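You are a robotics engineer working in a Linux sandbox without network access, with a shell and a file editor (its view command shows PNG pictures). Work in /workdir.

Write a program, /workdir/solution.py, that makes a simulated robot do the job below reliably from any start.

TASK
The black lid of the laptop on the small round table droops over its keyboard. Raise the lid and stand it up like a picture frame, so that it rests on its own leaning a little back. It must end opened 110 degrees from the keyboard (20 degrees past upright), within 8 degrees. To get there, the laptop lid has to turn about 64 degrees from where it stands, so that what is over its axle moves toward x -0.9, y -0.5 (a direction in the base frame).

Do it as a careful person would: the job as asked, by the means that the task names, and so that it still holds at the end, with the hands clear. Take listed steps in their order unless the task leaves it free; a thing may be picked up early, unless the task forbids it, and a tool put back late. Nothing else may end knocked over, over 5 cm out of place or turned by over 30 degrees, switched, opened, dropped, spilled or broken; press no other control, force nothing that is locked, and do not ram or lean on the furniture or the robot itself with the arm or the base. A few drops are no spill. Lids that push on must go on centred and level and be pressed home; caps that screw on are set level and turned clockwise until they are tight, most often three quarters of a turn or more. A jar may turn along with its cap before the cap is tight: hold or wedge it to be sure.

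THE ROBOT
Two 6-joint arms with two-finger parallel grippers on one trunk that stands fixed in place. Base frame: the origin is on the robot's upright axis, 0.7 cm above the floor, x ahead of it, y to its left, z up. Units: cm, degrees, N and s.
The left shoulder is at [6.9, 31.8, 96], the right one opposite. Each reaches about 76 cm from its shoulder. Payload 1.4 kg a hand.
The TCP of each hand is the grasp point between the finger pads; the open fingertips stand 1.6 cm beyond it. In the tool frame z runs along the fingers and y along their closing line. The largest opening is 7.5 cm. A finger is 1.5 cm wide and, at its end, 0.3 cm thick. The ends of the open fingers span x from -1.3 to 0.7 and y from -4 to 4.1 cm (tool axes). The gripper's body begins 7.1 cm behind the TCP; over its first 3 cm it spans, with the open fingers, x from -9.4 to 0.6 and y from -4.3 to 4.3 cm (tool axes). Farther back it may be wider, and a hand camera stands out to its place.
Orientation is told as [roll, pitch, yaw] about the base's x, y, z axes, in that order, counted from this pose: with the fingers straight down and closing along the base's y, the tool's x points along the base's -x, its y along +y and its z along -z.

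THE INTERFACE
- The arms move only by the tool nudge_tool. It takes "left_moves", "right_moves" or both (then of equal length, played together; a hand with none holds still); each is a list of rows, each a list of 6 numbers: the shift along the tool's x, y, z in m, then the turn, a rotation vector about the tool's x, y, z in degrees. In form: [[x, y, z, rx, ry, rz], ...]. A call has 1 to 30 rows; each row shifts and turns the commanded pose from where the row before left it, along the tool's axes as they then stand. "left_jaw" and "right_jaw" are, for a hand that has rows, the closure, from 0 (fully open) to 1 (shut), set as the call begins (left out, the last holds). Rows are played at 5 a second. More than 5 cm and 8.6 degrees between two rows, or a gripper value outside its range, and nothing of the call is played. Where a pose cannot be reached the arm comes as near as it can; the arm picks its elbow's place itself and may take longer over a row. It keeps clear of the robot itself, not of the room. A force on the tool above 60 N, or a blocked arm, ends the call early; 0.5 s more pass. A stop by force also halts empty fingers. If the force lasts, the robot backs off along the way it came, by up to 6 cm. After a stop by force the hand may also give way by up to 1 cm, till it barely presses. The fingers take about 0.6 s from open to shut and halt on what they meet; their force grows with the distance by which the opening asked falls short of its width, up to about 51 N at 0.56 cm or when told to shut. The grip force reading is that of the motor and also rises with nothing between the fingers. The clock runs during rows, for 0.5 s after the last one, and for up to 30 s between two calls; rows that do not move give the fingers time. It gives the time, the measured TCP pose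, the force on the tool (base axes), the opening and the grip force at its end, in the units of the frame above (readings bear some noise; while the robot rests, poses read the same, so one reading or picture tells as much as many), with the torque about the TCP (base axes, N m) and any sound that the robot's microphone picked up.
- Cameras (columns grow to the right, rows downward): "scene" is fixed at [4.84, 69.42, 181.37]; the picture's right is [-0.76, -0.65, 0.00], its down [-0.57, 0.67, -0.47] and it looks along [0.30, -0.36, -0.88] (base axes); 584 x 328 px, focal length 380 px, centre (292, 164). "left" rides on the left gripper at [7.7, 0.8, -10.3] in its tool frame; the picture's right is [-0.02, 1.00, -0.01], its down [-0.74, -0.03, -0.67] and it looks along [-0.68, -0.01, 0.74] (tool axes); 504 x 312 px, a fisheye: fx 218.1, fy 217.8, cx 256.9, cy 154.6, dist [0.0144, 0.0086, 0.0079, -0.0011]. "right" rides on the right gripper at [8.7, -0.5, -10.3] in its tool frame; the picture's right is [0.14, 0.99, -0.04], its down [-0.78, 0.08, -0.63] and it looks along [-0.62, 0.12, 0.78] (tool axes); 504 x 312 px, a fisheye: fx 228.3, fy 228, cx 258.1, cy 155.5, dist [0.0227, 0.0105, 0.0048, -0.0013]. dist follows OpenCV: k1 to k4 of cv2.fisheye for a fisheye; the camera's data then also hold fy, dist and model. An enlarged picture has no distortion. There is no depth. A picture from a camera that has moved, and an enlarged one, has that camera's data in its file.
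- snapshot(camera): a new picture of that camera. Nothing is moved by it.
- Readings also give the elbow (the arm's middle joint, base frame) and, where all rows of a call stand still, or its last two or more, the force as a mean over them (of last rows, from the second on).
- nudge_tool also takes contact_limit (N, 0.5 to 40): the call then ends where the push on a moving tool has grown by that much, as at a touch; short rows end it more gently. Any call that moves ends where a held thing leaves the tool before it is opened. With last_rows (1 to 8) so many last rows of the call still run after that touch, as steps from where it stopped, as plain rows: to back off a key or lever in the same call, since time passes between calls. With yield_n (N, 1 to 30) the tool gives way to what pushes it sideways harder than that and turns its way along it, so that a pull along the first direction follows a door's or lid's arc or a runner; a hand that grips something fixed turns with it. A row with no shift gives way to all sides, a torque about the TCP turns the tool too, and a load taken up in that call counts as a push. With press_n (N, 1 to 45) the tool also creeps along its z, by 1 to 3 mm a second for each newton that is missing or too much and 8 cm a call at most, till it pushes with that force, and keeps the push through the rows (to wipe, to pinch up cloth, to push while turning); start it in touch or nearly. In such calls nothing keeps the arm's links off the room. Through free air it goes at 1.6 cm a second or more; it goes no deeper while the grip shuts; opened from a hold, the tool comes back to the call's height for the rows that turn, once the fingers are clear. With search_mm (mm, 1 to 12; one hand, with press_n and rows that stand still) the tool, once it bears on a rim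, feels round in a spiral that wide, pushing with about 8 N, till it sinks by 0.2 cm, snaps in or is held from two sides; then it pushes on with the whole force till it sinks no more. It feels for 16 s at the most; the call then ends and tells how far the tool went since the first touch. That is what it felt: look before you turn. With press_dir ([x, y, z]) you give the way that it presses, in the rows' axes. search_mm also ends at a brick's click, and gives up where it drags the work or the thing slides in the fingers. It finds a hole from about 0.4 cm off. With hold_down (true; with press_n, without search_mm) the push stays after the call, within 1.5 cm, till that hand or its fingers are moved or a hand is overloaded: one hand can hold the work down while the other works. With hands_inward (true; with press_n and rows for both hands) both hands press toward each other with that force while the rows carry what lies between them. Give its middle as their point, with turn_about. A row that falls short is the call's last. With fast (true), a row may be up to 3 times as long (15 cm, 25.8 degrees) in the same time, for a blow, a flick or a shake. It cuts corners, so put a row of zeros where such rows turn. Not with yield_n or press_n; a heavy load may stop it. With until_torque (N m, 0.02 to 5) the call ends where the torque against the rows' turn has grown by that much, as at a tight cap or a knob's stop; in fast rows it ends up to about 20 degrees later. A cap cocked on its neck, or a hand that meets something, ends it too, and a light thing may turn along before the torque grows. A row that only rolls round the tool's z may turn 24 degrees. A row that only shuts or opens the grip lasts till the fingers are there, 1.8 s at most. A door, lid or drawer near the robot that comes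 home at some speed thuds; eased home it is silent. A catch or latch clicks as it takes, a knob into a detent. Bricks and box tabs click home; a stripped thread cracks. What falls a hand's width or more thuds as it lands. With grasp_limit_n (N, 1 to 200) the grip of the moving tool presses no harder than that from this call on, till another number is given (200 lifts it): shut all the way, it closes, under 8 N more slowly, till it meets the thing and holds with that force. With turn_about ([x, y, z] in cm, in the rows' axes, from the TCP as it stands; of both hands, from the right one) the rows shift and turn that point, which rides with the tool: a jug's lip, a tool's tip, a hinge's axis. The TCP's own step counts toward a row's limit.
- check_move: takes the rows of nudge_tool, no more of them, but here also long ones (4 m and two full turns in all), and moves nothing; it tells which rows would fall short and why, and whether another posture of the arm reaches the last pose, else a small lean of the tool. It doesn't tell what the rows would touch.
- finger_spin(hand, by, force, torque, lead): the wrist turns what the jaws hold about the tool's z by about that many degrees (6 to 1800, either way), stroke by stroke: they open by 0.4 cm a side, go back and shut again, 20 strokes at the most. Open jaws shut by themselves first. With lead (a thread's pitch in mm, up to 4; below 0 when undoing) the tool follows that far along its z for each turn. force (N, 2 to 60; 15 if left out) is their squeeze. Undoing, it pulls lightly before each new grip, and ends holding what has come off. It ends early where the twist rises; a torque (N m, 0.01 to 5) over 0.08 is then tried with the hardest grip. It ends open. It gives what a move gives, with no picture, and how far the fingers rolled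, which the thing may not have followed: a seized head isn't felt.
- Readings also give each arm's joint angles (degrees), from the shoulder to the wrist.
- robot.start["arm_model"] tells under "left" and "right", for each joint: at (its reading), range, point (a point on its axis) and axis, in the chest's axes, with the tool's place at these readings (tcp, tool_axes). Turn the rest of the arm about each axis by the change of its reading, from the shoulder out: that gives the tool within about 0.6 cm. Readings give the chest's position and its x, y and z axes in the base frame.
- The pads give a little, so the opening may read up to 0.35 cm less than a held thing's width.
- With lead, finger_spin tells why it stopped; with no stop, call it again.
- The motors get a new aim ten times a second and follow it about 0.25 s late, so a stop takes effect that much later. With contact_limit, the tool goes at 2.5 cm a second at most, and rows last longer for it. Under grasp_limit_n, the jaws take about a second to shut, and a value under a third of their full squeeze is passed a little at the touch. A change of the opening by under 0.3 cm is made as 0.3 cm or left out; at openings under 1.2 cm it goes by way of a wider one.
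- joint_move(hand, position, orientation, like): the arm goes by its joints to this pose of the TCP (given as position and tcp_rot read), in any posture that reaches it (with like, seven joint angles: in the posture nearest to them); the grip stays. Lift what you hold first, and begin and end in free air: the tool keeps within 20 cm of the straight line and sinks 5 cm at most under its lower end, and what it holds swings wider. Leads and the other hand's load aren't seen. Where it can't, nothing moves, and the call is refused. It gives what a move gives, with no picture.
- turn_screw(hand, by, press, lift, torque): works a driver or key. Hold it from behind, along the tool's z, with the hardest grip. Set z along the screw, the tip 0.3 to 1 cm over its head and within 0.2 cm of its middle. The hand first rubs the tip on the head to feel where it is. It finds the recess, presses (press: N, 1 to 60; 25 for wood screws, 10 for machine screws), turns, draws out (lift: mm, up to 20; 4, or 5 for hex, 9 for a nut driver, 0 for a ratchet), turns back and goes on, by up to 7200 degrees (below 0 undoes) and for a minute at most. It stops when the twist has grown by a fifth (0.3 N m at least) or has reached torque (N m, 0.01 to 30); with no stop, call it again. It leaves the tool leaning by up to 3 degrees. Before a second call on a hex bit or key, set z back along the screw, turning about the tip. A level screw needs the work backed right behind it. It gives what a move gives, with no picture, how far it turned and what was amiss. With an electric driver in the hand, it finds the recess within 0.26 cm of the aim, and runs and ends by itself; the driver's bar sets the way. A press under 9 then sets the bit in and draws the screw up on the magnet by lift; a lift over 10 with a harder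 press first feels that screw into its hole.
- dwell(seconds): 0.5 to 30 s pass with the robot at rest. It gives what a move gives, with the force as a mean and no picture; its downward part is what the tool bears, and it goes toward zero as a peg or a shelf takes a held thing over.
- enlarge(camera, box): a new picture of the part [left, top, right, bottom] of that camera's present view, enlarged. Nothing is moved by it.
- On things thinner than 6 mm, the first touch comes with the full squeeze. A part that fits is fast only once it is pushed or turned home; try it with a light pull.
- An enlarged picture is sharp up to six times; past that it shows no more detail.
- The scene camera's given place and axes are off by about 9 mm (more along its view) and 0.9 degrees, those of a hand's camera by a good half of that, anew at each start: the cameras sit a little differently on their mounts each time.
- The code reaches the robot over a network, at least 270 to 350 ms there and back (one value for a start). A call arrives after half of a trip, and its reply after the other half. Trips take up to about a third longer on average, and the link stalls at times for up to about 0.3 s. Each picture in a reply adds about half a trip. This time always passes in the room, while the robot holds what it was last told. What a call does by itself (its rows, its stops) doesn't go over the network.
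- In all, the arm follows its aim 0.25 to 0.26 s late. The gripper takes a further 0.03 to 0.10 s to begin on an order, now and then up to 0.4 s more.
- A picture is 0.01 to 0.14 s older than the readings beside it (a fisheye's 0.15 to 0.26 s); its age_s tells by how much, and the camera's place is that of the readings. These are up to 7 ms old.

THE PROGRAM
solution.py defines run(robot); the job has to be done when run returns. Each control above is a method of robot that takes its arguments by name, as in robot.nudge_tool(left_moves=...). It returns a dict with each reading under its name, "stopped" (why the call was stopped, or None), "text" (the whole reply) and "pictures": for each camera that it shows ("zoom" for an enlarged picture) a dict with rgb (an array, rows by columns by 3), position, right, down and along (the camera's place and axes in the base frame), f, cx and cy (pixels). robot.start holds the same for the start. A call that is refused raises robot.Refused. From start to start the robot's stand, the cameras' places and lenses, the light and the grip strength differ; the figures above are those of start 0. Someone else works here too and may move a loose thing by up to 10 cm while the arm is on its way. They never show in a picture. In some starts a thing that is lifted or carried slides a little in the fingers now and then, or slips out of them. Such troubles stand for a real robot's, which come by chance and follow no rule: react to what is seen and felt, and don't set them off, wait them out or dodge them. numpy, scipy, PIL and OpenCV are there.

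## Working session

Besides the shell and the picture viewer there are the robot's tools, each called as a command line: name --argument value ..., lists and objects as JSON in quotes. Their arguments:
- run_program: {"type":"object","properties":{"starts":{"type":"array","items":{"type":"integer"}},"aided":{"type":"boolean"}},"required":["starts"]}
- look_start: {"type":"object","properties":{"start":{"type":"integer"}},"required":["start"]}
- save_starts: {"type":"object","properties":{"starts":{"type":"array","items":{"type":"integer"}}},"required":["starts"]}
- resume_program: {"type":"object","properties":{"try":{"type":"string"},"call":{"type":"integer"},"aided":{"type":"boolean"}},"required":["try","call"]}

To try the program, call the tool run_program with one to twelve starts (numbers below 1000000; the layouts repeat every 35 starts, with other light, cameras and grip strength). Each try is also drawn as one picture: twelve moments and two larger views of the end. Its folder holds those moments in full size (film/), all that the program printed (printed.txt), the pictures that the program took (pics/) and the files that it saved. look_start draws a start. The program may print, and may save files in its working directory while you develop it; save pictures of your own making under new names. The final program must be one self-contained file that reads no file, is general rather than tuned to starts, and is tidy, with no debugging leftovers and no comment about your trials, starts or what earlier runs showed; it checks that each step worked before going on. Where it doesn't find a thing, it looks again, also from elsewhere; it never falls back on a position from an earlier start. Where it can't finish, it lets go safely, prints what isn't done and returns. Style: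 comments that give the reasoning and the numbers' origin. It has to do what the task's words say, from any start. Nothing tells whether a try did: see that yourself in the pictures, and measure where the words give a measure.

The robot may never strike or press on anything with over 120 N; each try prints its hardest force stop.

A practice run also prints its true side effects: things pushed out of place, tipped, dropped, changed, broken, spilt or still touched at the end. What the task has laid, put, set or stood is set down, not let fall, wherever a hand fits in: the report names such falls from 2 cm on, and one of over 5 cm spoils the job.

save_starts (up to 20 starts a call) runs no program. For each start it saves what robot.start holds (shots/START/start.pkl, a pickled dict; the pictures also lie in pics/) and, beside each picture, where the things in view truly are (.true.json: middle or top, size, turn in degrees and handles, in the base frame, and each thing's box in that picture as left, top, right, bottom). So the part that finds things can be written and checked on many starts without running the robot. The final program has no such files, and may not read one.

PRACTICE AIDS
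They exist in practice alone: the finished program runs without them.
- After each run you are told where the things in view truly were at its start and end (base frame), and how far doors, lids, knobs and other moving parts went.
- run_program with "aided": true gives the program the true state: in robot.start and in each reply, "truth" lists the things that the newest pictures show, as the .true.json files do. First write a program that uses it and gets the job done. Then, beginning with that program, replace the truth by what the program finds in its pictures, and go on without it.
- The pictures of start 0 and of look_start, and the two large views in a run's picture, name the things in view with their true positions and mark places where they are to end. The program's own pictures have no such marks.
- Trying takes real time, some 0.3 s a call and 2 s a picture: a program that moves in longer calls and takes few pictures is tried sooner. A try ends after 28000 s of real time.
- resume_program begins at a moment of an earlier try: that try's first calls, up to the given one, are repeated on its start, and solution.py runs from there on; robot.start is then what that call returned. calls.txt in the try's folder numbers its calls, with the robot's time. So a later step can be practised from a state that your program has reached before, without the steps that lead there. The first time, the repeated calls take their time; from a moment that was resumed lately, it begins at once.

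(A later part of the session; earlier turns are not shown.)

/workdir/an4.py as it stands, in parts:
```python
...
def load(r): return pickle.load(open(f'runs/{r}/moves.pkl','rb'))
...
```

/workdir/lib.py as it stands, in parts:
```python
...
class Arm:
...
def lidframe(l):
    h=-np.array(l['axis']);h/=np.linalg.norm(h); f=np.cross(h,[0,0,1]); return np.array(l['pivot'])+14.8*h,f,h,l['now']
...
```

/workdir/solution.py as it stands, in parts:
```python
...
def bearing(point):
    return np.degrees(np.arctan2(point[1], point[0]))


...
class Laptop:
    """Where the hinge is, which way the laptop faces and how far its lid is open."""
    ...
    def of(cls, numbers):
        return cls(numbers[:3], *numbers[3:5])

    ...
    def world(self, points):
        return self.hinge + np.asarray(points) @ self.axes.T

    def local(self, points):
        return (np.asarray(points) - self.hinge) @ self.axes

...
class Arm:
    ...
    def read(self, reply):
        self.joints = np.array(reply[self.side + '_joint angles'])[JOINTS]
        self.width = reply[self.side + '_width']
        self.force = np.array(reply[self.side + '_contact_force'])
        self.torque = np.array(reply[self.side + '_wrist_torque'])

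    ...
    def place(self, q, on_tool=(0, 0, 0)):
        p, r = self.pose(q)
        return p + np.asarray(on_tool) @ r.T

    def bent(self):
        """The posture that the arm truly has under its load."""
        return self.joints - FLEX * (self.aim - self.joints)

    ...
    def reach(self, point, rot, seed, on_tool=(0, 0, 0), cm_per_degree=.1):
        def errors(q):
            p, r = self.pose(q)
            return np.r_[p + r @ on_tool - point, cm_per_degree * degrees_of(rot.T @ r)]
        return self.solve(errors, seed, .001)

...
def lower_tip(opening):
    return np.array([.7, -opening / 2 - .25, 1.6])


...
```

View /workdir/runs/072_start139/film.png

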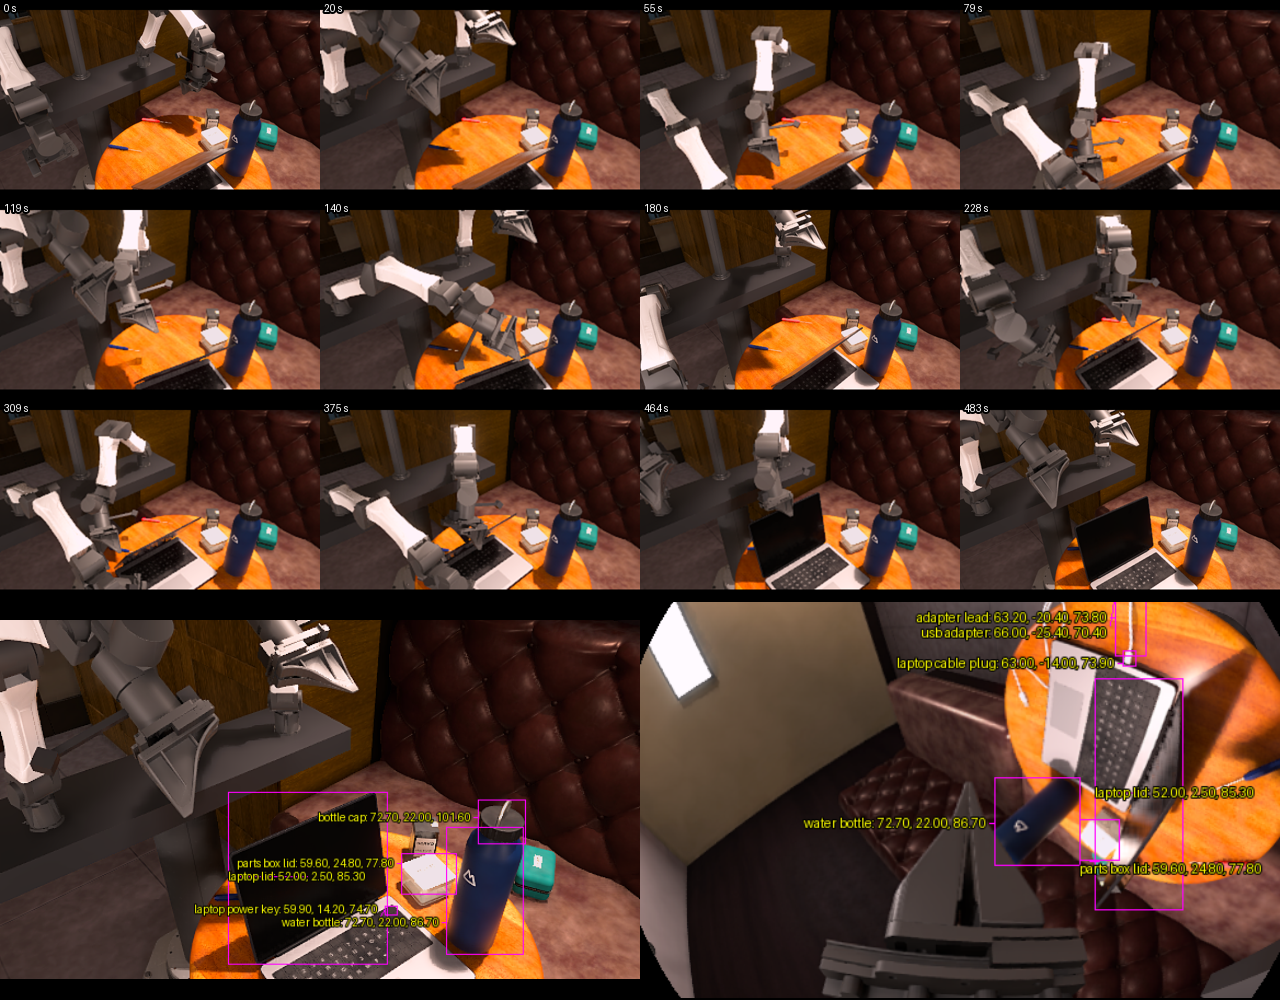

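run_program --starts '[145,146,147,148,149,150,151,152,153,154,155,159]'

```text
start 145: the program ran to its end; ended at 213 s after 113 calls; force stops 0; side effects: none; picture: runs/073_start145/film.png
truly, at the start (base frame, cm): laptop lid middle [58.7, 5.0, 84.9], turned to 51.5 degrees (shut 0.0, open 130.0); parts carton middle [47.8, 35.6, 78.8], turned 116.0 degrees; parts box lid middle [51.5, 26.9, 79.0], turned 126.0 degrees; small parts box middle [51.5, 26.9, 76.8], turned 126.0 degrees; laptop power key middle [56.7, 17.6, 76.0], slid to -0.0 (shut 0.0, open 0.1); small screwdriver middle [26.5, 17.1, 75.1], turned -46.0 degrees; water bottle middle [67.0, 28.9, 88.0], turned 143.0 degrees; small screwdriver middle [31.8, 4.7, 75.1], turned 44.0 degrees; bottle cap middle [67.0, 28.9, 102.8], turned 143.0 degrees; laptop middle [63.6, 4.6, 75.1], turned 175.0 degrees; supplies carton middle [28.4, -63.0, 62.0], turned 98.0 degrees
truly, at the end (base frame, cm): laptop lid middle [47.7, 6.3, 86.3], turned to 109.3 degrees (shut 0.0, open 130.0); bottle cap middle [67.0, 28.9, 102.8], turned 143.0 degrees; laptop cable plug middle [59.3, -10.4, 75.2], turned 175.0 degrees; adapter lead middle [60.5, -16.4, 74.7]; parts box lid middle [51.5, 26.9, 79.0], turned 126.0 degrees; water bottle middle [67.0, 28.9, 88.0], turned 143.0 degrees; usb adapter middle [65.3, -19.2, 71.6], turned 26.0 degrees
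truly, parts that move: laptop lid turns from 0 (shut) to 130 (open) degrees: 51.5 at the start, 51.2 to 109.3 on the way, 109.3 at the end; laptop power key slides from 0 (shut) to 1 (open) mm: -0 at the start, -0 to -0 on the way, -0 at the end
Done: the lid stands at 109 degrees.

start 146: the program ran to its end; ended at 118 s after 62 calls; force stops 0; side effects: none; picture: runs/073_start146/film.png
truly, at the start (base frame, cm): laptop lid middle [57.8, 0.8, 86.0], turned to 64.7 degrees (shut 0.0, open 130.0); parts carton middle [49.5, 31.5, 78.9], turned 115.0 degrees; parts box lid middle [52.5, 22.2, 78.8], turned 100.0 degrees; small parts box middle [52.5, 22.2, 76.5], turned 100.0 degrees; small screwdriver middle [28.2, 12.4, 74.8], turned -104.0 degrees; adapter lead middle [62.1, -21.1, 74.4]; water bottle middle [69.7, 21.0, 87.7], turned 104.0 degrees; small screwdriver middle [34.4, 2.1, 74.8], turned 83.0 degrees; bottle cap middle [69.7, 21.0, 102.6], turned 104.0 degrees; usb cable middle [72.8, -9.7, 74.7]; laptop middle [64.9, 0.1, 74.9], turned 175.0 degrees
truly, at the end (base frame, cm): laptop lid middle [48.8, 1.6, 85.8], turned to 112.1 degrees (shut 0.0, open 130.0); bottle cap middle [69.7, 21.0, 102.6], turned 104.0 degrees; laptop cable plug middle [60.9, -15.1, 74.9], turned 175.0 degrees; adapter lead middle [62.1, -21.1, 74.4]; water bottle middle [69.7, 21.0, 87.7], turned 104.0 degrees; parts box lid middle [52.5, 22.2, 78.8], turned 100.0 degrees
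truly, parts that move: laptop lid turns from 0 (shut) to 130 (open) degrees: 64.7 at the start, 64.4 to 112.1 on the way, 112.1 at the end
Done: the lid stands at 113 degrees.

start 147: the program ran to its end; ended at 308 s after 174 calls; force stops 0; side effects: none; picture: runs/073_start147/film.png
truly, at the start (base frame, cm): laptop lid middle [54.4, 40.1, 84.6], turned to 46.4 degrees (shut 0.0, open 130.0); parts carton middle [29.3, 61.7, 79.8], turned 145.0 degrees; parts box lid middle [34.8, 53.8, 79.4], turned 125.0 degrees; small parts box middle [34.8, 53.8, 77.1], turned 125.0 degrees; water bottle middle [46.7, 64.6, 88.3], turned -176.0 degrees; bottle cap middle [46.7, 64.6, 103.1], turned -176.0 degrees; small screwdriver middle [22.8, 32.6, 75.4], turned -34.0 degrees; supplies carton middle [65.7, -33.7, 62.3], turned 131.0 degrees
truly, at the end (base frame, cm): laptop lid middle [41.5, 32.7, 86.6], turned to 109.9 degrees (shut 0.0, open 130.0); bottle cap middle [46.7, 64.6, 103.1], turned -176.0 degrees; laptop cable plug middle [60.8, 26.4, 75.5], turned -148.0 degrees; adapter lead middle [64.5, 21.2, 75.3]; parts box lid middle [34.8, 53.8, 79.4], turned 125.0 degrees; water bottle middle [46.7, 64.6, 88.3], turned -176.0 degrees; laptop power key middle [41.6, 47.2, 76.3], slid to -0.0 (shut 0.0, open 0.1)
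truly, parts that move: laptop lid turns from 0 (shut) to 130 (open) degrees: 46.4 at the start, 45.9 to 112.2 on the way, 109.9 at the end; laptop power key slides from 0 (shut) to 1 (open) mm: -0 at the start, -0 to -0 on the way, -0 at the end
Done: the lid stands at 110 degrees.

start 148: the program ran to its end; ended at 475 s after 263 calls; force stops 0; side effects: none; picture: runs/073_start148/film.png
truly, at the start (base frame, cm): laptop lid middle [62.9, -11.0, 85.1], turned to 50.5 degrees (shut 0.0, open 130.0); laptop cable plug middle [60.7, -26.5, 75.5], turned 164.0 degrees; adapter lead middle [60.8, -32.6, 75.0]; small screwdriver middle [39.6, -6.1, 75.4], turned 140.0 degrees; parts carton middle [62.7, 21.1, 79.6], turned 75.0 degrees; parts box lid middle [60.1, 11.9, 79.4], turned 77.0 degrees; small parts box middle [60.1, 11.9, 77.1], turned 77.0 degrees; small screwdriver middle [34.8, 1.3, 75.4], turned -67.0 degrees; laptop middle [67.5, -12.3, 75.5], turned 164.0 degrees; water bottle middle [75.0, 11.0, 88.3], turned 54.0 degrees; usb cable middle [77.4, -24.0, 74.4]; bottle cap middle [75.0, 11.0, 103.1], turned 54.0 degrees
truly, at the end (base frame, cm): laptop lid middle [50.3, -7.9, 86.5], turned to 110.1 degrees (shut 0.0, open 130.0); bottle cap middle [75.0, 11.0, 103.1], turned 54.0 degrees; adapter lead middle [60.2, -32.1, 75.2]; laptop cable plug middle [60.5, -25.7, 75.7], turned 169.0 degrees; parts box lid middle [60.1, 11.9, 79.4], turned 77.0 degrees; usb adapter middle [62.7, -36.6, 71.3], turned -1.0 degrees
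truly, parts that move: laptop lid turns from 0 (shut) to 130 (open) degrees: 50.5 at the start, 50.1 to 110.1 on the way, 110.1 at the end; laptop power key slides from 0 (shut) to 1 (open) mm: -0 at the start, -0 to -0 on the way, -0 at the end
Done: the lid stands at 112 degrees.

start 149: the program ran to its end; ended at 254 s after 147 calls; force stops 1, the hardest at 60 N; side effects: red driver on the floor; blue driver on the floor; blue driver was pushed out of place; laptop was pushed out of place; red driver was pushed out of place; picture: runs/073_start149/film.png
truly, at the start (base frame, cm): laptop lid middle [51.5, 39.7, 86.0], turned to 64.4 degrees (shut 0.0, open 130.0); parts carton middle [32.9, 65.9, 78.8], turned 93.0 degrees; parts box lid middle [35.8, 55.4, 78.8], turned 122.0 degrees; small parts box middle [35.8, 55.4, 76.6], turned 122.0 degrees; water bottle middle [43.4, 62.5, 87.8], turned 131.0 degrees; bottle cap middle [43.4, 62.5, 102.6], turned 131.0 degrees; supplies carton middle [65.2, -32.8, 61.8], turned 131.0 degrees; small screwdriver middle [22.6, 30.7, 74.8], turned -13.0 degrees; small screwdriver middle [26.5, 25.9, 74.8], turned 169.0 degrees
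truly, at the end (base frame, cm): laptop lid middle [25.6, 22.2, 86.0], turned to 64.9 degrees (shut 0.0, open 130.0); laptop middle [32.0, 25.4, 74.9], turned -154.0 degrees; laptop cable plug middle [36.6, 10.4, 75.0], turned -154.0 degrees; adapter lead middle [40.6, 5.9, 73.9]; usb adapter middle [46.2, 6.0, 70.5], turned 7.0 degrees
truly, parts that move: laptop lid turns from 0 (shut) to 130 (open) degrees: 64.4 at the start, 64.3 to 64.9 on the way, 64.9 at the end
A step was halted: stopped in row 5 (right hand): the force on the tool passed its limit at 60 N (the readings are from after the stop); the commanded pose is now the measured one
Not done: the laptop has slid too far to go on safely. The lid was last at 66 degrees, and the laptop 32 cm from its place.

start 150: the program ran to its end; ended at 393 s after 217 calls; force stops 0; side effects: none; picture: runs/073_start150/film.png
truly, at the start (base frame, cm): laptop lid middle [63.5, 1.9, 84.4], turned to 51.0 degrees (shut 0.0, open 130.0); parts carton middle [53.9, 34.1, 78.6], turned 126.0 degrees; parts box lid middle [56.4, 24.5, 78.6], turned 101.0 degrees; small parts box middle [56.4, 24.5, 76.3], turned 101.0 degrees; small screwdriver middle [31.6, 15.4, 74.5], turned -86.0 degrees; adapter lead middle [65.2, -19.7, 74.2]; small screwdriver middle [38.2, 3.6, 74.5], turned 146.0 degrees; water bottle middle [72.3, 26.3, 87.5], turned 123.0 degrees; bottle cap middle [72.3, 26.3, 102.3], turned 123.0 degrees; usb adapter middle [70.0, -22.3, 71.0], turned 17.0 degrees; laptop middle [68.3, 1.4, 74.6], turned 174.0 degrees
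truly, at the end (base frame, cm): laptop lid middle [49.6, 3.0, 85.8], turned to 108.5 degrees (shut 0.0, open 130.0); bottle cap middle [72.3, 26.3, 102.3], turned 123.0 degrees; adapter lead middle [62.3, -19.5, 74.5]; laptop cable plug middle [61.6, -13.2, 74.7], turned 177.0 degrees; parts box lid middle [56.4, 24.5, 78.6], turned 101.0 degrees; water bottle middle [72.3, 26.3, 87.5], turned 123.0 degrees; laptop power key middle [57.8, 14.9, 75.5], slid to -0.0 (shut 0.0, open 0.1)
truly, parts that move: laptop lid turns from 0 (shut) to 130 (open) degrees: 51 at the start, 50.6 to 108.9 on the way, 108.5 at the end; laptop power key slides from 0 (shut) to 1 (open) mm: -0 at the start, -0 to -0 on the way, -0 at the end
Done: the lid stands at 109 degrees.

start 151: the program ran to its end; ended at 506 s after 282 calls; force stops 0; side effects: none; picture: runs/073_start151/film.png
truly, at the start (base frame, cm): laptop lid middle [63.9, -3.4, 84.4], turned to 45.7 degrees (shut 0.0, open 130.0); parts carton middle [55.0, 29.8, 78.9], turned 55.0 degrees; parts box lid middle [58.9, 20.5, 79.2], turned 106.0 degrees; small parts box middle [58.9, 20.5, 76.9], turned 106.0 degrees; adapter lead middle [61.3, -24.8, 74.9]; small screwdriver middle [34.3, 7.3, 75.3], turned -111.0 degrees; small screwdriver middle [34.2, -6.1, 75.3], turned 101.0 degrees; water bottle middle [76.8, 16.6, 88.1], turned 136.0 degrees; laptop middle [67.7, -4.5, 75.3], turned 165.0 degrees; bottle cap middle [76.8, 16.6, 103.0], turned 136.0 degrees; usb cable middle [76.6, -14.4, 74.8]
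truly, at the end (base frame, cm): laptop lid middle [50.0, -0.6, 86.5], turned to 108.0 degrees (shut 0.0, open 130.0); bottle cap middle [76.8, 16.6, 103.0], turned 136.0 degrees; laptop cable plug middle [58.7, -18.7, 75.3], turned 166.0 degrees; adapter lead middle [58.3, -24.9, 74.8]; parts box lid middle [58.9, 20.5, 79.2], turned 106.0 degrees; water bottle middle [76.8, 16.6, 88.1], turned 136.0 degrees; laptop power key middle [60.2, 9.6, 76.1], slid to -0.0 (shut 0.0, open 0.1)
truly, parts that move: laptop lid turns from 0 (shut) to 130 (open) degrees: 45.7 at the start, 45.3 to 108.4 on the way, 108 at the end; laptop power key slides from 0 (shut) to 1 (open) mm: -0 at the start, -0 to -0 on the way, -0 at the end
Done: the lid stands at 109 degrees.

start 152: the program ran to its end; ended at 274 s after 145 calls; force stops 0; side effects: none; picture: runs/073_start152/film.png
truly, at the start (base frame, cm): laptop lid middle [63.2, -3.7, 85.3], turned to 62.1 degrees (shut 0.0, open 130.0); parts carton middle [60.1, 29.1, 78.1], turned 84.0 degrees; parts box lid middle [58.9, 18.2, 78.3], turned 109.0 degrees; small screwdriver middle [33.4, 11.7, 74.3], turned -48.0 degrees; small parts box middle [58.9, 18.2, 76.0], turned 109.0 degrees; adapter lead middle [65.4, -25.7, 74.0]; small screwdriver middle [39.8, -2.2, 74.3], turned 116.0 degrees; laptop cable plug middle [64.7, -19.7, 74.4], turned 170.0 degrees; water bottle middle [70.2, 20.7, 87.2], turned 85.0 degrees; bottle cap middle [70.2, 20.7, 102.1], turned 85.0 degrees; usb adapter middle [70.0, -28.5, 70.8], turned 13.0 degrees; laptop middle [69.8, -4.8, 74.4], turned 170.0 degrees
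truly, at the end (base frame, cm): laptop lid middle [53.8, -1.9, 85.1], turned to 114.2 degrees (shut 0.0, open 130.0); bottle cap middle [70.2, 20.7, 102.1], turned 85.0 degrees; water bottle middle [70.2, 20.7, 87.2], turned 85.0 degrees; laptop cable plug middle [64.7, -19.6, 74.4], turned 170.0 degrees; adapter lead middle [65.4, -25.7, 73.9]; parts box lid middle [58.9, 18.2, 78.3], turned 109.0 degrees; laptop power key middle [64.4, 8.7, 75.2], slid to -0.0 (shut 0.0, open 0.1); small parts box middle [58.9, 18.2, 76.0], turned 109.0 degrees
truly, parts that move: laptop lid turns from 0 (shut) to 130 (open) degrees: 62.1 at the start, 61.9 to 120.6 on the way, 114.2 at the end; laptop power key slides from 0 (shut) to 1 (open) mm: -0 at the start, -0 to -0 on the way, -0 at the end
Done: the lid stands at 114 degrees.

start 153: the program ran to its end; ended at 209 s after 107 calls; force stops 0; side effects: none; picture: runs/073_start153/film.png
truly, at the start (base frame, cm): laptop lid middle [60.2, 0.1, 84.8], turned to 60.0 degrees (shut 0.0, open 130.0); parts carton middle [54.8, 32.0, 78.4], turned 108.0 degrees; parts box lid middle [54.7, 22.8, 78.0], turned 103.0 degrees; small parts box middle [54.7, 22.8, 75.8], turned 103.0 degrees; small screwdriver middle [29.1, 13.0, 74.1], turned -37.0 degrees; adapter lead middle [62.5, -21.8, 73.7]; water bottle middle [70.2, 20.5, 87.0], turned 47.0 degrees; small screwdriver middle [33.7, 1.0, 74.1], turned 66.0 degrees; bottle cap middle [70.2, 20.5, 101.8], turned 47.0 degrees; laptop middle [66.4, -0.8, 74.1], turned 172.0 degrees; usb cable middle [77.0, -10.6, 73.4]
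truly, at the end (base frame, cm): laptop lid middle [50.3, 1.5, 85.0], turned to 113.2 degrees (shut 0.0, open 130.0); bottle cap middle [70.2, 20.5, 101.8], turned 47.0 degrees; laptop cable plug middle [61.7, -15.8, 74.2], turned 172.0 degrees; adapter lead middle [62.6, -21.8, 73.7]; water bottle middle [70.2, 20.5, 87.0], turned 47.0 degrees; parts box lid middle [54.7, 22.8, 78.0], turned 103.0 degrees; usb adapter middle [67.2, -24.5, 70.4], turned 14.0 degrees; laptop power key middle [60.3, 12.5, 75.0], slid to -0.0 (shut 0.0, open 0.1)
truly, parts that move: laptop lid turns from 0 (shut) to 130 (open) degrees: 60 at the start, 59.7 to 113.2 on the way, 113.2 at the end; laptop power key slides from 0 (shut) to 1 (open) mm: -0 at the start, -0 to -0 on the way, -0 at the end
Done: the lid stands at 114 degrees.

start 154: the program ran to its end; ended at 298 s after 154 calls; force stops 0; side effects: none; picture: runs/073_start154/film.png
truly, at the start (base frame, cm): laptop lid middle [61.4, -0.7, 85.6], turned to 57.7 degrees (shut 0.0, open 130.0); parts carton middle [56.5, 31.9, 79.2], turned 97.0 degrees; parts box lid middle [57.7, 21.9, 79.1], turned 110.0 degrees; small parts box middle [57.7, 21.9, 76.8], turned 110.0 degrees; adapter lead middle [61.5, -22.6, 74.7]; small screwdriver middle [33.7, 7.5, 75.0], turned -97.0 degrees; water bottle middle [69.2, 21.4, 88.0], turned 46.0 degrees; small screwdriver middle [36.2, 1.1, 75.0], turned 103.0 degrees; bottle cap middle [69.2, 21.4, 102.8], turned 46.0 degrees; usb cable middle [74.8, -12.6, 74.8]; laptop middle [67.1, -2.0, 75.1], turned 167.0 degrees
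truly, at the end (base frame, cm): laptop lid middle [51.7, 1.6, 86.2], turned to 110.4 degrees (shut 0.0, open 130.0); bottle cap middle [69.2, 21.4, 102.8], turned 46.0 degrees; laptop cable plug middle [61.1, -16.5, 75.2], turned 167.0 degrees; adapter lead middle [61.5, -22.6, 74.7]; water bottle middle [69.2, 21.4, 88.0], turned 46.0 degrees; parts box lid middle [57.7, 21.9, 79.1], turned 110.0 degrees; usb adapter middle [65.9, -25.7, 71.4], turned 9.0 degrees
truly, parts that move: laptop lid turns from 0 (shut) to 130 (open) degrees: 57.7 at the start, 57.4 to 117.4 on the way, 110.4 at the end; laptop power key slides from 0 (shut) to 1 (open) mm: -0 at the start, -0 to -0 on the way, -0 at the end
Done: the lid stands at 111 degrees.

start 155: the program ran to its end; ended at 465 s after 255 calls; force stops 0; side effects: none; picture: runs/073_start155/film.png
truly, at the start (base frame, cm): laptop lid middle [58.0, -0.4, 85.2], turned to 62.0 degrees (shut 0.0, open 130.0); parts box lid middle [53.9, 21.3, 78.3], turned 119.0 degrees; small parts box middle [53.9, 21.3, 76.0], turned 119.0 degrees; parts carton middle [60.7, 29.4, 78.3], turned 133.0 degrees; adapter lead middle [59.5, -22.4, 73.9]; small screwdriver middle [32.6, 9.7, 74.3], turned -18.0 degrees; water bottle middle [67.4, 21.5, 87.2], turned 129.0 degrees; usb adapter middle [64.0, -25.4, 70.7], turned 11.0 degrees; bottle cap middle [67.4, 21.5, 102.1], turned 129.0 degrees; small screwdriver middle [33.2, -4.9, 74.3], turned 47.0 degrees; usb cable middle [72.2, -12.0, 74.1]; laptop middle [64.5, -1.7, 74.4], turned 169.0 degrees
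truly, at the end (base frame, cm): laptop lid middle [46.2, 0.8, 85.8], turned to 104.8 degrees (shut 0.0, open 130.0); bottle cap middle [67.4, 21.5, 102.1], turned 129.0 degrees; adapter lead middle [58.3, -21.7, 74.2]; laptop cable plug middle [57.5, -15.3, 74.4], turned 177.0 degrees; water bottle middle [67.4, 21.5, 87.2], turned 129.0 degrees; parts box lid middle [54.1, 22.0, 78.3], turned 119.0 degrees; usb adapter middle [61.7, -26.2, 70.8], turned 16.0 degrees
truly, parts that move: laptop lid turns from 0 (shut) to 130 (open) degrees: 62 at the start, 60.4 to 104.8 on the way, 104.8 at the end; laptop power key slides from 0 (shut) to 1 (open) mm: -0 at the start, -0 to -0 on the way, -0 at the end
Done: the lid stands at 106 degrees.

start 159: the program ran to its end; ended at 291 s after 174 calls; force stops 0; side effects: none; picture: runs/073_start159/film.png
truly, at the start (base frame, cm): laptop lid middle [57.7, 36.9, 84.6], turned to 46.8 degrees (shut 0.0, open 130.0); parts carton middle [31.5, 57.4, 79.2], turned 143.0 degrees; parts box lid middle [39.3, 51.3, 79.3], turned 141.0 degrees; water bottle middle [51.2, 57.3, 88.2], turned 123.0 degrees; bottle cap middle [51.2, 57.3, 103.1], turned 123.0 degrees; supplies carton middle [68.7, -37.0, 62.2], turned 131.0 degrees; small screwdriver middle [22.8, 25.4, 75.3], turned 15.0 degrees
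truly, at the end (base frame, cm): laptop lid middle [44.8, 29.8, 86.4], turned to 111.0 degrees (shut 0.0, open 130.0); bottle cap middle [51.2, 57.3, 103.1], turned 123.0 degrees; water bottle middle [51.2, 57.3, 88.2], turned 123.0 degrees; parts box lid middle [39.3, 51.3, 79.3], turned 141.0 degrees; laptop cable plug middle [64.4, 23.7, 75.4], turned -148.0 degrees; adapter lead middle [68.2, 18.5, 75.3]
truly, parts that move: laptop lid turns from 0 (shut) to 130 (open) degrees: 46.8 at the start, 46.1 to 113 on the way, 111 at the end; laptop power key slides from 0 (shut) to 1 (open) mm: -0 at the start, -0 to -0 on the way, -0 at the end
Done: the lid stands at 111 degrees.
```

View /workdir/runs/073_start149/film.png

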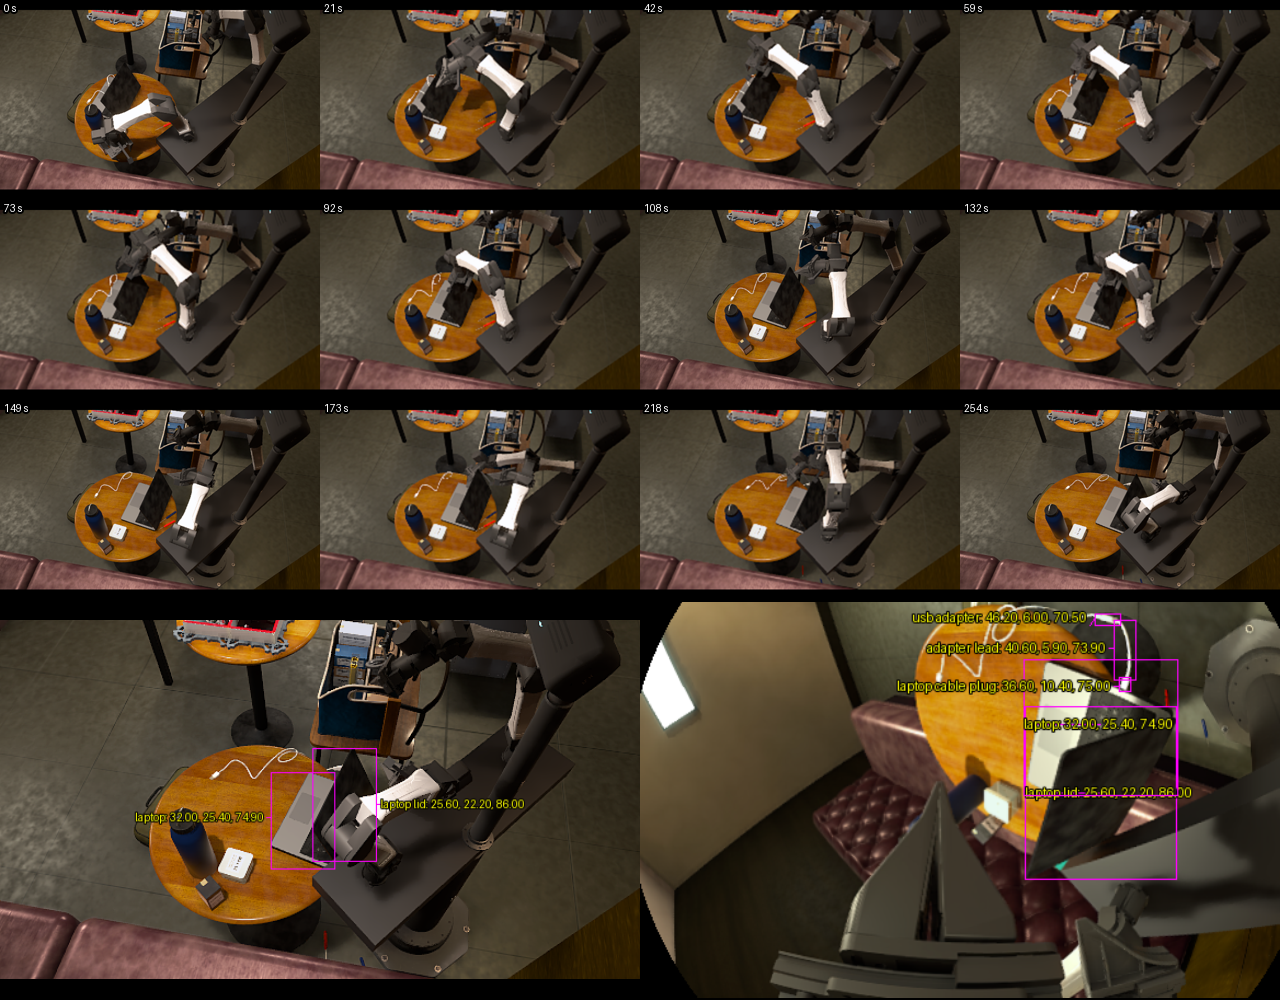

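```bash
cd /workdir && ls runs/073_start149 runs/073_start149/pics | tr '\n' ' ' | sed 's/[0-9a-z_]*\.json//g' | cut -c1-900; awk '{printf "%s:%s:%s ", $1,$2,substr($4,1,1)}' runs/073_start149/calls.txt | cut -c1-2000; grep -v -E '^[0-9]+ [0-9.]+ s [a-z_]+$' runs/073_start149/calls.txt | head
```

```text
runs/073_start149: calls.txt film film.png pics printed.txt solution.py  runs/073_start149/pics:  000_left.png  000_right.png  000_scene.png  006_scene.png  007_right.png  008_left.png  014_scene.png  015_right.png  016_left.png  020_scene.png  021_right.png  044_scene.png  045_right.png  046_left.png  050_scene.png  051_right.png  078_scene.png  079_right.png  080_left.png  084_scene.png  085_right.png  108_scene.png  109_right.png  110_left.png  114_scene.png  115_left.png  167_scene.png  168_right.png  169_left.png 
1:3.8:n 2:7.8:n 3:10.0:n 4:12.6:n 5:12.9:s 6:13.5:s 7:14.1:s 8:21.4:n 9:22.7:n 10:23.9:n 11:25.1:n 12:25.4:s 13:26.0:s 14:26.6:s 15:33.9:n 16:35.6:n 17:35.9:s 18:36.5:s 19:40.8:n 20:42.1:n 21:43.9:n 22:45.4:n 23:47.2:n 24:48.4:n 25:49.4:n 26:50.6:n 27:51.9:n 28:53.1:n 29:55.1:n 30:57.3:n 31:59.1:n 32:60.4:n 33:61.6:n 34:63.4:n 35:65.1:n 36:65.5:s 37:66.0:s 38:66.6:s 39:73.4:n 40:75.0:n 41:75.4:s 42:75.9:s 43:80.2:n 44:81.4:n 45:83.2:n 46:84.7:n 47:86.5:n 48:87.5:n 49:88.5:n 50:89.8:n 51:90.8:n 52:91.9:n 53:92.9:n 54:93.9:n 55:95.1:n 56:96.2:n 57:97.2:n 58:99.4:n 59:101.2:n 60:102.5:n 61:103.8:n 62:105.8:n 63:107.7:n 64:108.0:s 65:108.6:s 66:109.2:s 67:116.4:n 68:118.2:n 69:118.5:s 70:119.1:s 71:123.7:n 72:124.9:n 73:126.8:n 74:128.2:n 75:130.1:n 76:131.1:n 77:132.1:n 78:133.4:n 79:134.4:n 80:135.4:n 81:136.5:n 82:137.5:n 83:139.7:n 84:141.5:n 85:142.9:n 86:144.2:n 87:146.5:n 88:148.5:n 89:148.8:s 90:149.4:s 91:150.0:s 92:158.4:n 93:161.4:n 94:161.7:s 95:162.3:s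 96:167.1:n 97:168.7:n 98:170.1:n 99:173.3:n 100:175.5:n 101:177.7:n 102:179.9:n 103:181.8:n 104:183.2:n 105:184.8:n 106:186.3:n 107:187.6:n 108:189.4:n 109:191.0:n 110:192.5:n 111:193.8:n 112:195.1:n 113:196.3:n 114:198.1:n 115:199.3:n 116:200.7:n 117:202.1:n 118:203.6:n 119:205.1:n 120:207.0:n 121:208.7:n 122:210.0:n 123:211.2:n 124:213.1:n 125:215.0:n 126:218.2:n 127:219.7:n 128:221.0:n 129:222.9:n 130:227.0:n 131:229.6:n 132:230.6:n 133:231.7:n 134:232.7:n 135:233.7:n 136:235.0:n 137:236.3:n 138:237.3:n 139:239.3:n 140:241.1:n 141:241.5:s 142:242.1:s 143:242.7:s 144:249.7:n 145:251.1:n 146:252.3:n 147:253.6:n 
```

```bash
cd /workdir && cp wrap.py solution.py && ls runs/073_start149/film && python - <<'EOF'
from PIL import Image
import glob
f=sorted(glob.glob('/workdir/runs/073_start149/film/*.png'));ims=[Image.open(x) for x in f];print([i.size for i in ims][:2])
W,H=ims[0].size;box=(int(W*.2),int(H*.1),int(W*.8),H)
c=[ims[k].crop(box).resize((560,470),Image.LANCZOS) for k in(8,9,10,11)]
o=Image.new('RGB',(1120,940));[o.paste(x,((k%2)*560,(k//2)*470)) for k,x in enumerate(c)];o.save('/tmp/a.png')
EOF
```

```text
00_0s.png
01_21s.png
02_42s.png
03_59s.png
04_73s.png
05_92s.png
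06_108s.png
07_132s.png
08_149s.png
09_173s.png
10_218s.png
11_254s.png
[(640, 400), (640, 400)]
```

View /tmp/a.png

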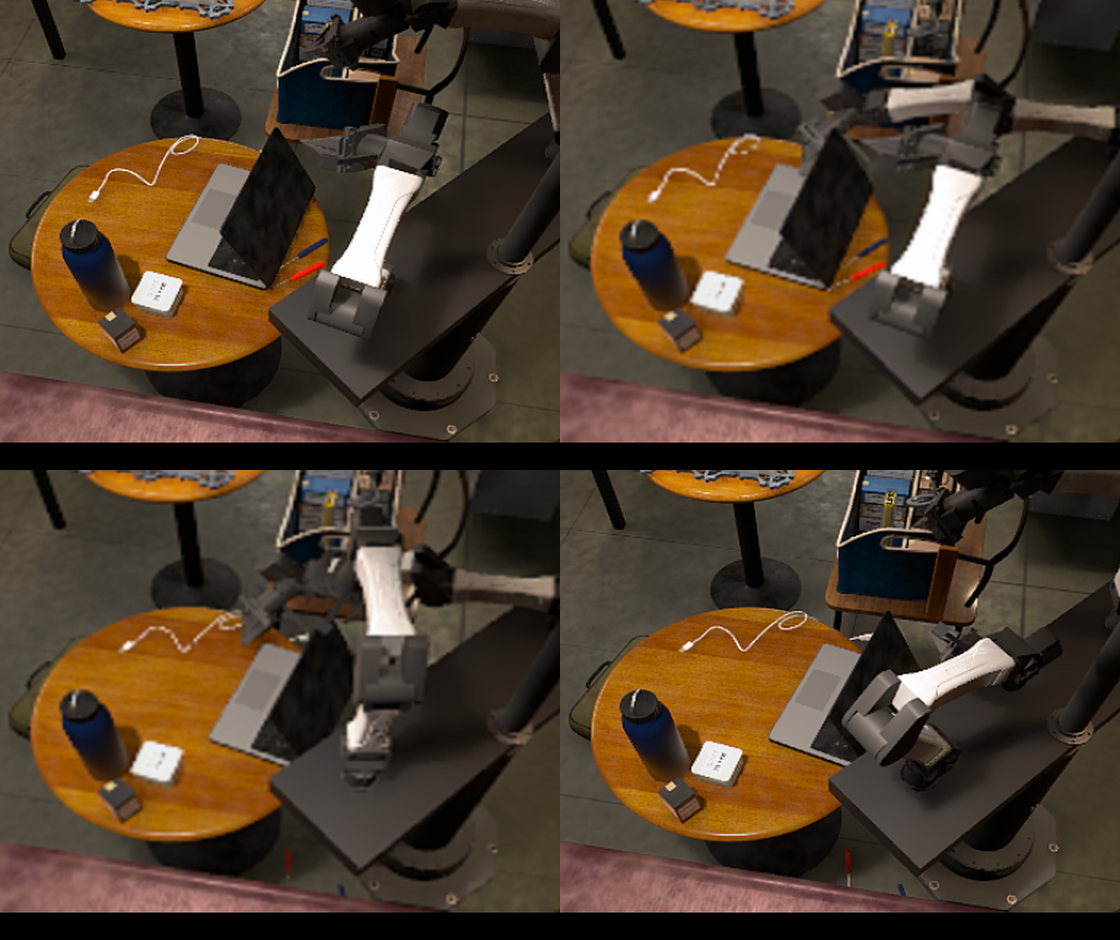

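run_program --starts '[149]' --aided true

```text
start 149: the program ran to its end; ended at 255 s after 149 calls; force stops 1, the hardest at 60 N; side effects: red driver was pushed out of place; blue driver was pushed out of place; laptop was pushed out of place; picture: runs/074_start149/film.png
truly, at the start (base frame, cm): laptop lid middle [51.5, 39.7, 86.0], turned to 64.4 degrees (shut 0.0, open 130.0); parts carton middle [32.9, 65.9, 78.8], turned 93.0 degrees; parts box lid middle [35.8, 55.4, 78.8], turned 122.0 degrees; small parts box middle [35.8, 55.4, 76.6], turned 122.0 degrees; water bottle middle [43.4, 62.5, 87.8], turned 131.0 degrees; bottle cap middle [43.4, 62.5, 102.6], turned 131.0 degrees; supplies carton middle [65.2, -32.8, 61.8], turned 131.0 degrees; small screwdriver middle [22.6, 30.7, 74.8], turned -13.0 degrees; small screwdriver middle [26.5, 25.9, 74.8], turned 169.0 degrees
truly, at the end (base frame, cm): laptop lid middle [25.6, 22.4, 86.0], turned to 64.9 degrees (shut 0.0, open 130.0); usb cable middle [60.7, 22.0, 73.6]; laptop middle [32.0, 25.5, 74.9], turned -154.0 degrees; laptop power key middle [19.4, 33.0, 75.8], slid to -0.0 (shut 0.0, open 0.1); laptop cable plug middle [36.5, 10.5, 75.0], turned -154.0 degrees; usb plug middle [68.4, 42.1, 74.6], turned 100.0 degrees; adapter lead middle [40.7, 6.3, 74.0]; usb adapter middle [46.4, 6.6, 70.6], turned 6.0 degrees
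truly, parts that move: laptop lid turns from 0 (shut) to 130 (open) degrees: 64.4 at the start, 64.3 to 64.9 on the way, 64.9 at the end; laptop power key slides from 0 (shut) to 1 (open) mm: -0 at the start, -0 to -0 on the way, -0 at the end
A step was halted: stopped in row 5 (right hand): the force on the tool passed its limit at 60 N (the readings are from after the stop); the commanded pose is now the measured one
Not done: the laptop has slid too far to go on safely. The lid was last at 66 degrees, and the laptop 32 cm from its place.
T28 64(0 0)0|L+0 64(-5 0)3^9|L-1 c[-1 -2 0]64(-15 -2)2|L-1 c[-4 -4 -1]64(-21 -3)1|Pc[-7 -7 -1]-8 65(-31 -3)-2c[-16 -11 -1]| err 1.2 0.4 1.0 0.5 2.0 sh 0.65 cable at 21 end -16.5 -10.7 -1.1 plug -5.5 -13.4 -10 LEAN 5
```

```bash
cd /workdir && cp final_v3.py solution.py && cat > an29.py <<'EOF'
# every move from a log line on: true laptop, both hands
import pickle,sys,re,numpy as np,dev
from lib import lidframe
S=lambda v,d=0:' '.join(f'%.{d}f'%x for x in v).replace('-0 ','0 ')
d='runs/'+sys.argv[1];st,M=pickle.load(open(d+'/moves.pkl','rb'));log=open(d+'/log.txt').read().splitlines()+[''];A=dev.Arm(st,'left');R=dev.Arm(st,'right')
D=pickle.load(open(d+'/data.pkl','rb'));H=dev.Laptop.of(D[1]['true'])
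s=[n for n,l in enumerate(log) if l.startswith('sight')];a,b=s[int(sys.argv[2])],s[int(sys.argv[2])+1]
L=None
for m in M:
    if a<m['line']<=b:
        kw,r=m['calls'][-1]
        for x in(A,R): x.read(r);x.aim=m['goals'].get(x.side,m['before'][x.side][0])
        if r['lid']: O,f,h,th=lidframe(r['lid']);L=dev.Laptop(O,dev.bearing(f),th)
        if L is None: continue
        note=' '.join(re.findall(r'leant on[^;.\n]*|\w+ hand out of reach[^;\n]*|force on the tool passed',r['text']))[:70]
        print(''.join(k[0] for k in m['goals']),('%.0f (%s)%.0f'%(th,S((H.local(L.world(dev.CENTRE))-dev.CENTRE)[:2],1),L.yaw-H.yaw) if r['lid'] else '?'),'w%.1f'%A.width,'L',S(A.force@L.axes),'R',S(R.force@L.axes),'tip',S(L.local(R.place(R.bent(),dev.lower_tip(0))),1),'|',''.join(log[m['line']].split(' w')[0].split()[:15]).replace('pull','')[:36],note)
EOF
grep -c sight runs/074_start149/log.txt; python an29.py 074_start149 -2
```

```text
10
r 64 (-21.0 -3.1)1 w0.0 L 0 0 1 R -10 0 2 tip 14.3 -21.9 6.1 | seatedst0f159h-121z7 
r 64 (-21.0 -3.1)1 w0.0 L 0 -1 2 R -14 -1 3 tip 16.4 -15.8 4.8 | seatedst0f159h-121z7 
r 64 (-21.0 -3.1)1 w0.0 L 1 0 3 R -10 -3 2 tip 16.7 -11.8 3.7 | seatedst0f159h-121z7 
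r 64 (-20.8 -2.8)1 w0.0 L -1 1 2 R -1 0 13 tip 16.2 -12.0 1.7 | seatedst0f159h-121z7 
r 64 (-20.8 -2.8)1 w0.0 L 1 -1 2 R 4 1 19 tip 16.3 -12.1 1.7 | straddledskew22est66r211 
l 64 (-20.8 -2.8)1 w7.5 L -1 2 -3 R 3 1 19 tip 16.3 -12.1 1.7 | straddledskew22est66r211 
l 64 (-20.8 -2.8)1 w7.5 L -5 3 -2 R 2 0 19 tip 16.3 -12.1 1.7 | straddledskew22est66r211 
l 64 (-20.8 -2.8)1 w7.5 L -1 3 2 R 3 1 18 tip 16.3 -12.1 1.7 | straddledskew22est66r211 
l 64 (-20.8 -2.8)1 w7.5 L -4 3 -2 R 2 0 19 tip 16.3 -12.1 1.7 | straddledskew22est66r211 
l 64 (-20.9 -2.8)1 w7.5 L 8 -1 0 R 3 0 18 tip 16.3 -12.0 1.7 | straddledskew22est66r211 
lr 64 (-21.1 -2.8)1 w7.5 L 6 -2 -1 R 2 0 21 tip 16.3 -12.1 1.6 | s19T0est67r215f-2h-1z-1 
lr 64 (-21.4 -2.8)2 w7.5 L 9 -2 -2 R 0 0 22 tip 16.2 -12.2 1.6 | s19T4est67r217f-4h-1z-0 
lr 64 (-21.2 -2.8)2 w5.5 L 1 1 1 R 3 1 22 tip 16.2 -12.1 1.6 | s19T8est67r219f-2h-1z-0 
lr 64 (-21.5 -2.8)3 w3.0 L -3 5 -2 R 0 0 22 tip 16.4 -12.3 1.6 | s20T13est67r217f-1h-1z-0 
lr 64 (-21.4 -2.8)1 w2.0 L 6 -4 4 R 1 1 20 tip 16.4 -12.0 1.6 | s20T18est68r217f-3h-0z-0 
lr 64 (-21.4 -2.8)1 w2.1 L 10 -3 2 R -2 1 24 tip 16.5 -12.2 1.6 | s21T22est68r218f-3h-1z-0 
lr 64 (-21.8 -2.7)1 w2.1 L 10 -3 4 R 0 0 22 tip 16.9 -12.3 1.6 | s22T27est69r217f-3h-1z-1 
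lr 64 (-22.6 -2.6)1 w2.0 L 10 -3 2 R -1 1 22 tip 17.9 -12.5 1.6 | s23T30est71r214f-0h-3z-0 
lr 65 (-23.7 -2.5)1 w2.0 L 12 -2 2 R 0 0 21 tip 18.5 -12.5 1.6 | s22T32est74r212f-5h-1z-1 
lr 65 (-24.4 -2.5)1 w2.0 L 12 -3 -0 R -1 1 22 tip 19.8 -12.7 1.6 | s20T32est76r212f1h-4z-1 
lr 65 (-25.6 -2.3)1 w1.9 L 10 -2 0 R 2 0 22 tip 20.4 -12.8 1.6 | s19T34est80r211f-6h-2z-0 
lr 65 (-26.7 -2.4)1 w1.9 L 11 -3 1 R -2 1 22 tip 22.2 -13.0 1.6 | s17T33est83r211f2h-6z-0 
lr 65 (-28.1 -2.4)2 w1.9 L 9 -1 1 R 1 0 22 tip 22.9 -13.0 1.6 | s15T33est87r211f-4h-3z-1 
lr 65 (-30.5 -2.9)-3 w1.7 L 2 -1 4 R 1 2 23 tip 27.3 -12.3 -0.1 | s13T32est95r214f4h-14z-17 
lr 65 (-30.6 -2.8)-2 w1.7 L 1 2 3 R 1 1 23 tip 27.2 -12.8 0.1 | easeest96 
lr 65 (-31.0 -3.3)-1 w1.7 L -1 1 1 R 0 1 22 tip 27.5 -12.3 0.1 | easeest96 
l 65 (-31.0 -3.3)-1 w1.8 L 1 1 1 R 1 0 24 tip 27.5 -12.4 0.1 | off 
l 65 (-31.0 -3.3)-1 w7.5 L 0 0 -2 R 1 2 23 tip 27.5 -12.4 0.1 | off 
l 65 (-31.0 -3.3)-1 w7.5 L 2 -4 2 R 0 0 22 tip 27.5 -12.4 0.1 | off 
r 65 (-30.9 -3.2)-1 w7.5 L 2 -1 -1 R -9 -3 4 tip 27.2 -12.5 -0.2 | sight65(-31-3)-2c[-16-11-1]err[0.50. 
r 65 (-30.9 -3.2)-2 w7.5 L 2 0 -0 R -6 0 -3 tip 27.1 -12.6 -0.3 | sight65(-31-3)-2c[-16-11-1]err[0.50. 
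r 65 (-30.9 -3.2)-2 w7.5 L 1 0 0 R -2 8 -8 tip 27.0 -12.7 -0.2 | sight65(-31-3)-2c[-16-11-1]err[0.50. 
r 65 (-30.7 -3.3)-2 w7.5 L 0 -1 1 R -9 1 2 tip 26.7 -11.3 -1.0 | sight65(-31-3)-2c[-16-11-1]err[0.50. force on the tool passed
r 65 (-30.7 -3.3)-2 w7.5 L 0 0 1 R 13 3 6 tip 25.9 -10.7 37.8 | sight65(-31-3)-2c[-16-11-1]err[0.50. 
r 65 (-30.7 -3.3)-2 w7.5 L 0 0 0 R -2 -2 -4 tip 19.0 -18.6 38.8 | sight65(-31-3)-2c[-16-11-1]err[0.50. right hand out of reach, approached as far as the arm can: row 9 (row 
r 65 (-30.7 -3.3)-2 w7.5 L 0 0 0 R -2 -1 -2 tip 19.0 -18.5 38.8 | sight65(-31-3)-2c[-16-11-1]err[0.50. right hand out of reach, approached as far as the arm can: row 1 (row 
r 65 (-30.7 -3.3)-2 w7.5 L 1 -1 1 R -2 -1 -2 tip 18.9 -18.3 38.8 | sight65(-31-3)-2c[-16-11-1]err[0.50. right hand out of reach, approached as far as the arm can: row 1 (row 
r 65 (-30.7 -3.3)-2 w7.5 L 0 0 0 R -1 0 -3 tip 19.1 -17.9 38.7 | sight65(-31-3)-2c[-16-11-1]err[0.50. right hand out of reach, approached as far as the arm can: row 1 (row 
r 65 (-30.7 -3.3)-2 w7.5 L 0 0 0 R -1 -1 -2 tip 19.1 -17.9 38.7 | sight65(-31-3)-2c[-16-11-1]err[0.50. right hand out of reach, approached as far as the arm can: row 1 (row 
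r 65 (-30.7 -3.3)-2 w7.5 L 1 0 0 R 8 3 4 tip 19.7 -22.4 37.8 | sight65(-31-3)-2c[-16-11-1]err[0.50. 
r 65 (-30.7 -3.3)-2 w7.5 L 0 0 0 R 7 1 4 tip 20.0 -26.1 36.6 | sight65(-31-3)-2c[-16-11-1]err[0.50. 
l 65 (-30.7 -3.3)-2 w7.5 L 2 0 0 R 4 2 2 tip 20.0 -26.2 36.6 | sight65(-31-3)-2c[-16-11-1]err[0.50. 
l 65 (-30.7 -3.3)-2 w0.0 L 1 0 -1 R 5 1 3 tip 20.0 -26.2 36.6 | sight65(-31-3)-2c[-16-11-1]err[0.50. 
l 65 (-30.7 -3.3)-2 w0.0 L -2 -3 3 R 5 0 2 tip 20.0 -26.2 36.6 | sight65(-31-3)-2c[-16-11-1]err[0.50. 
```

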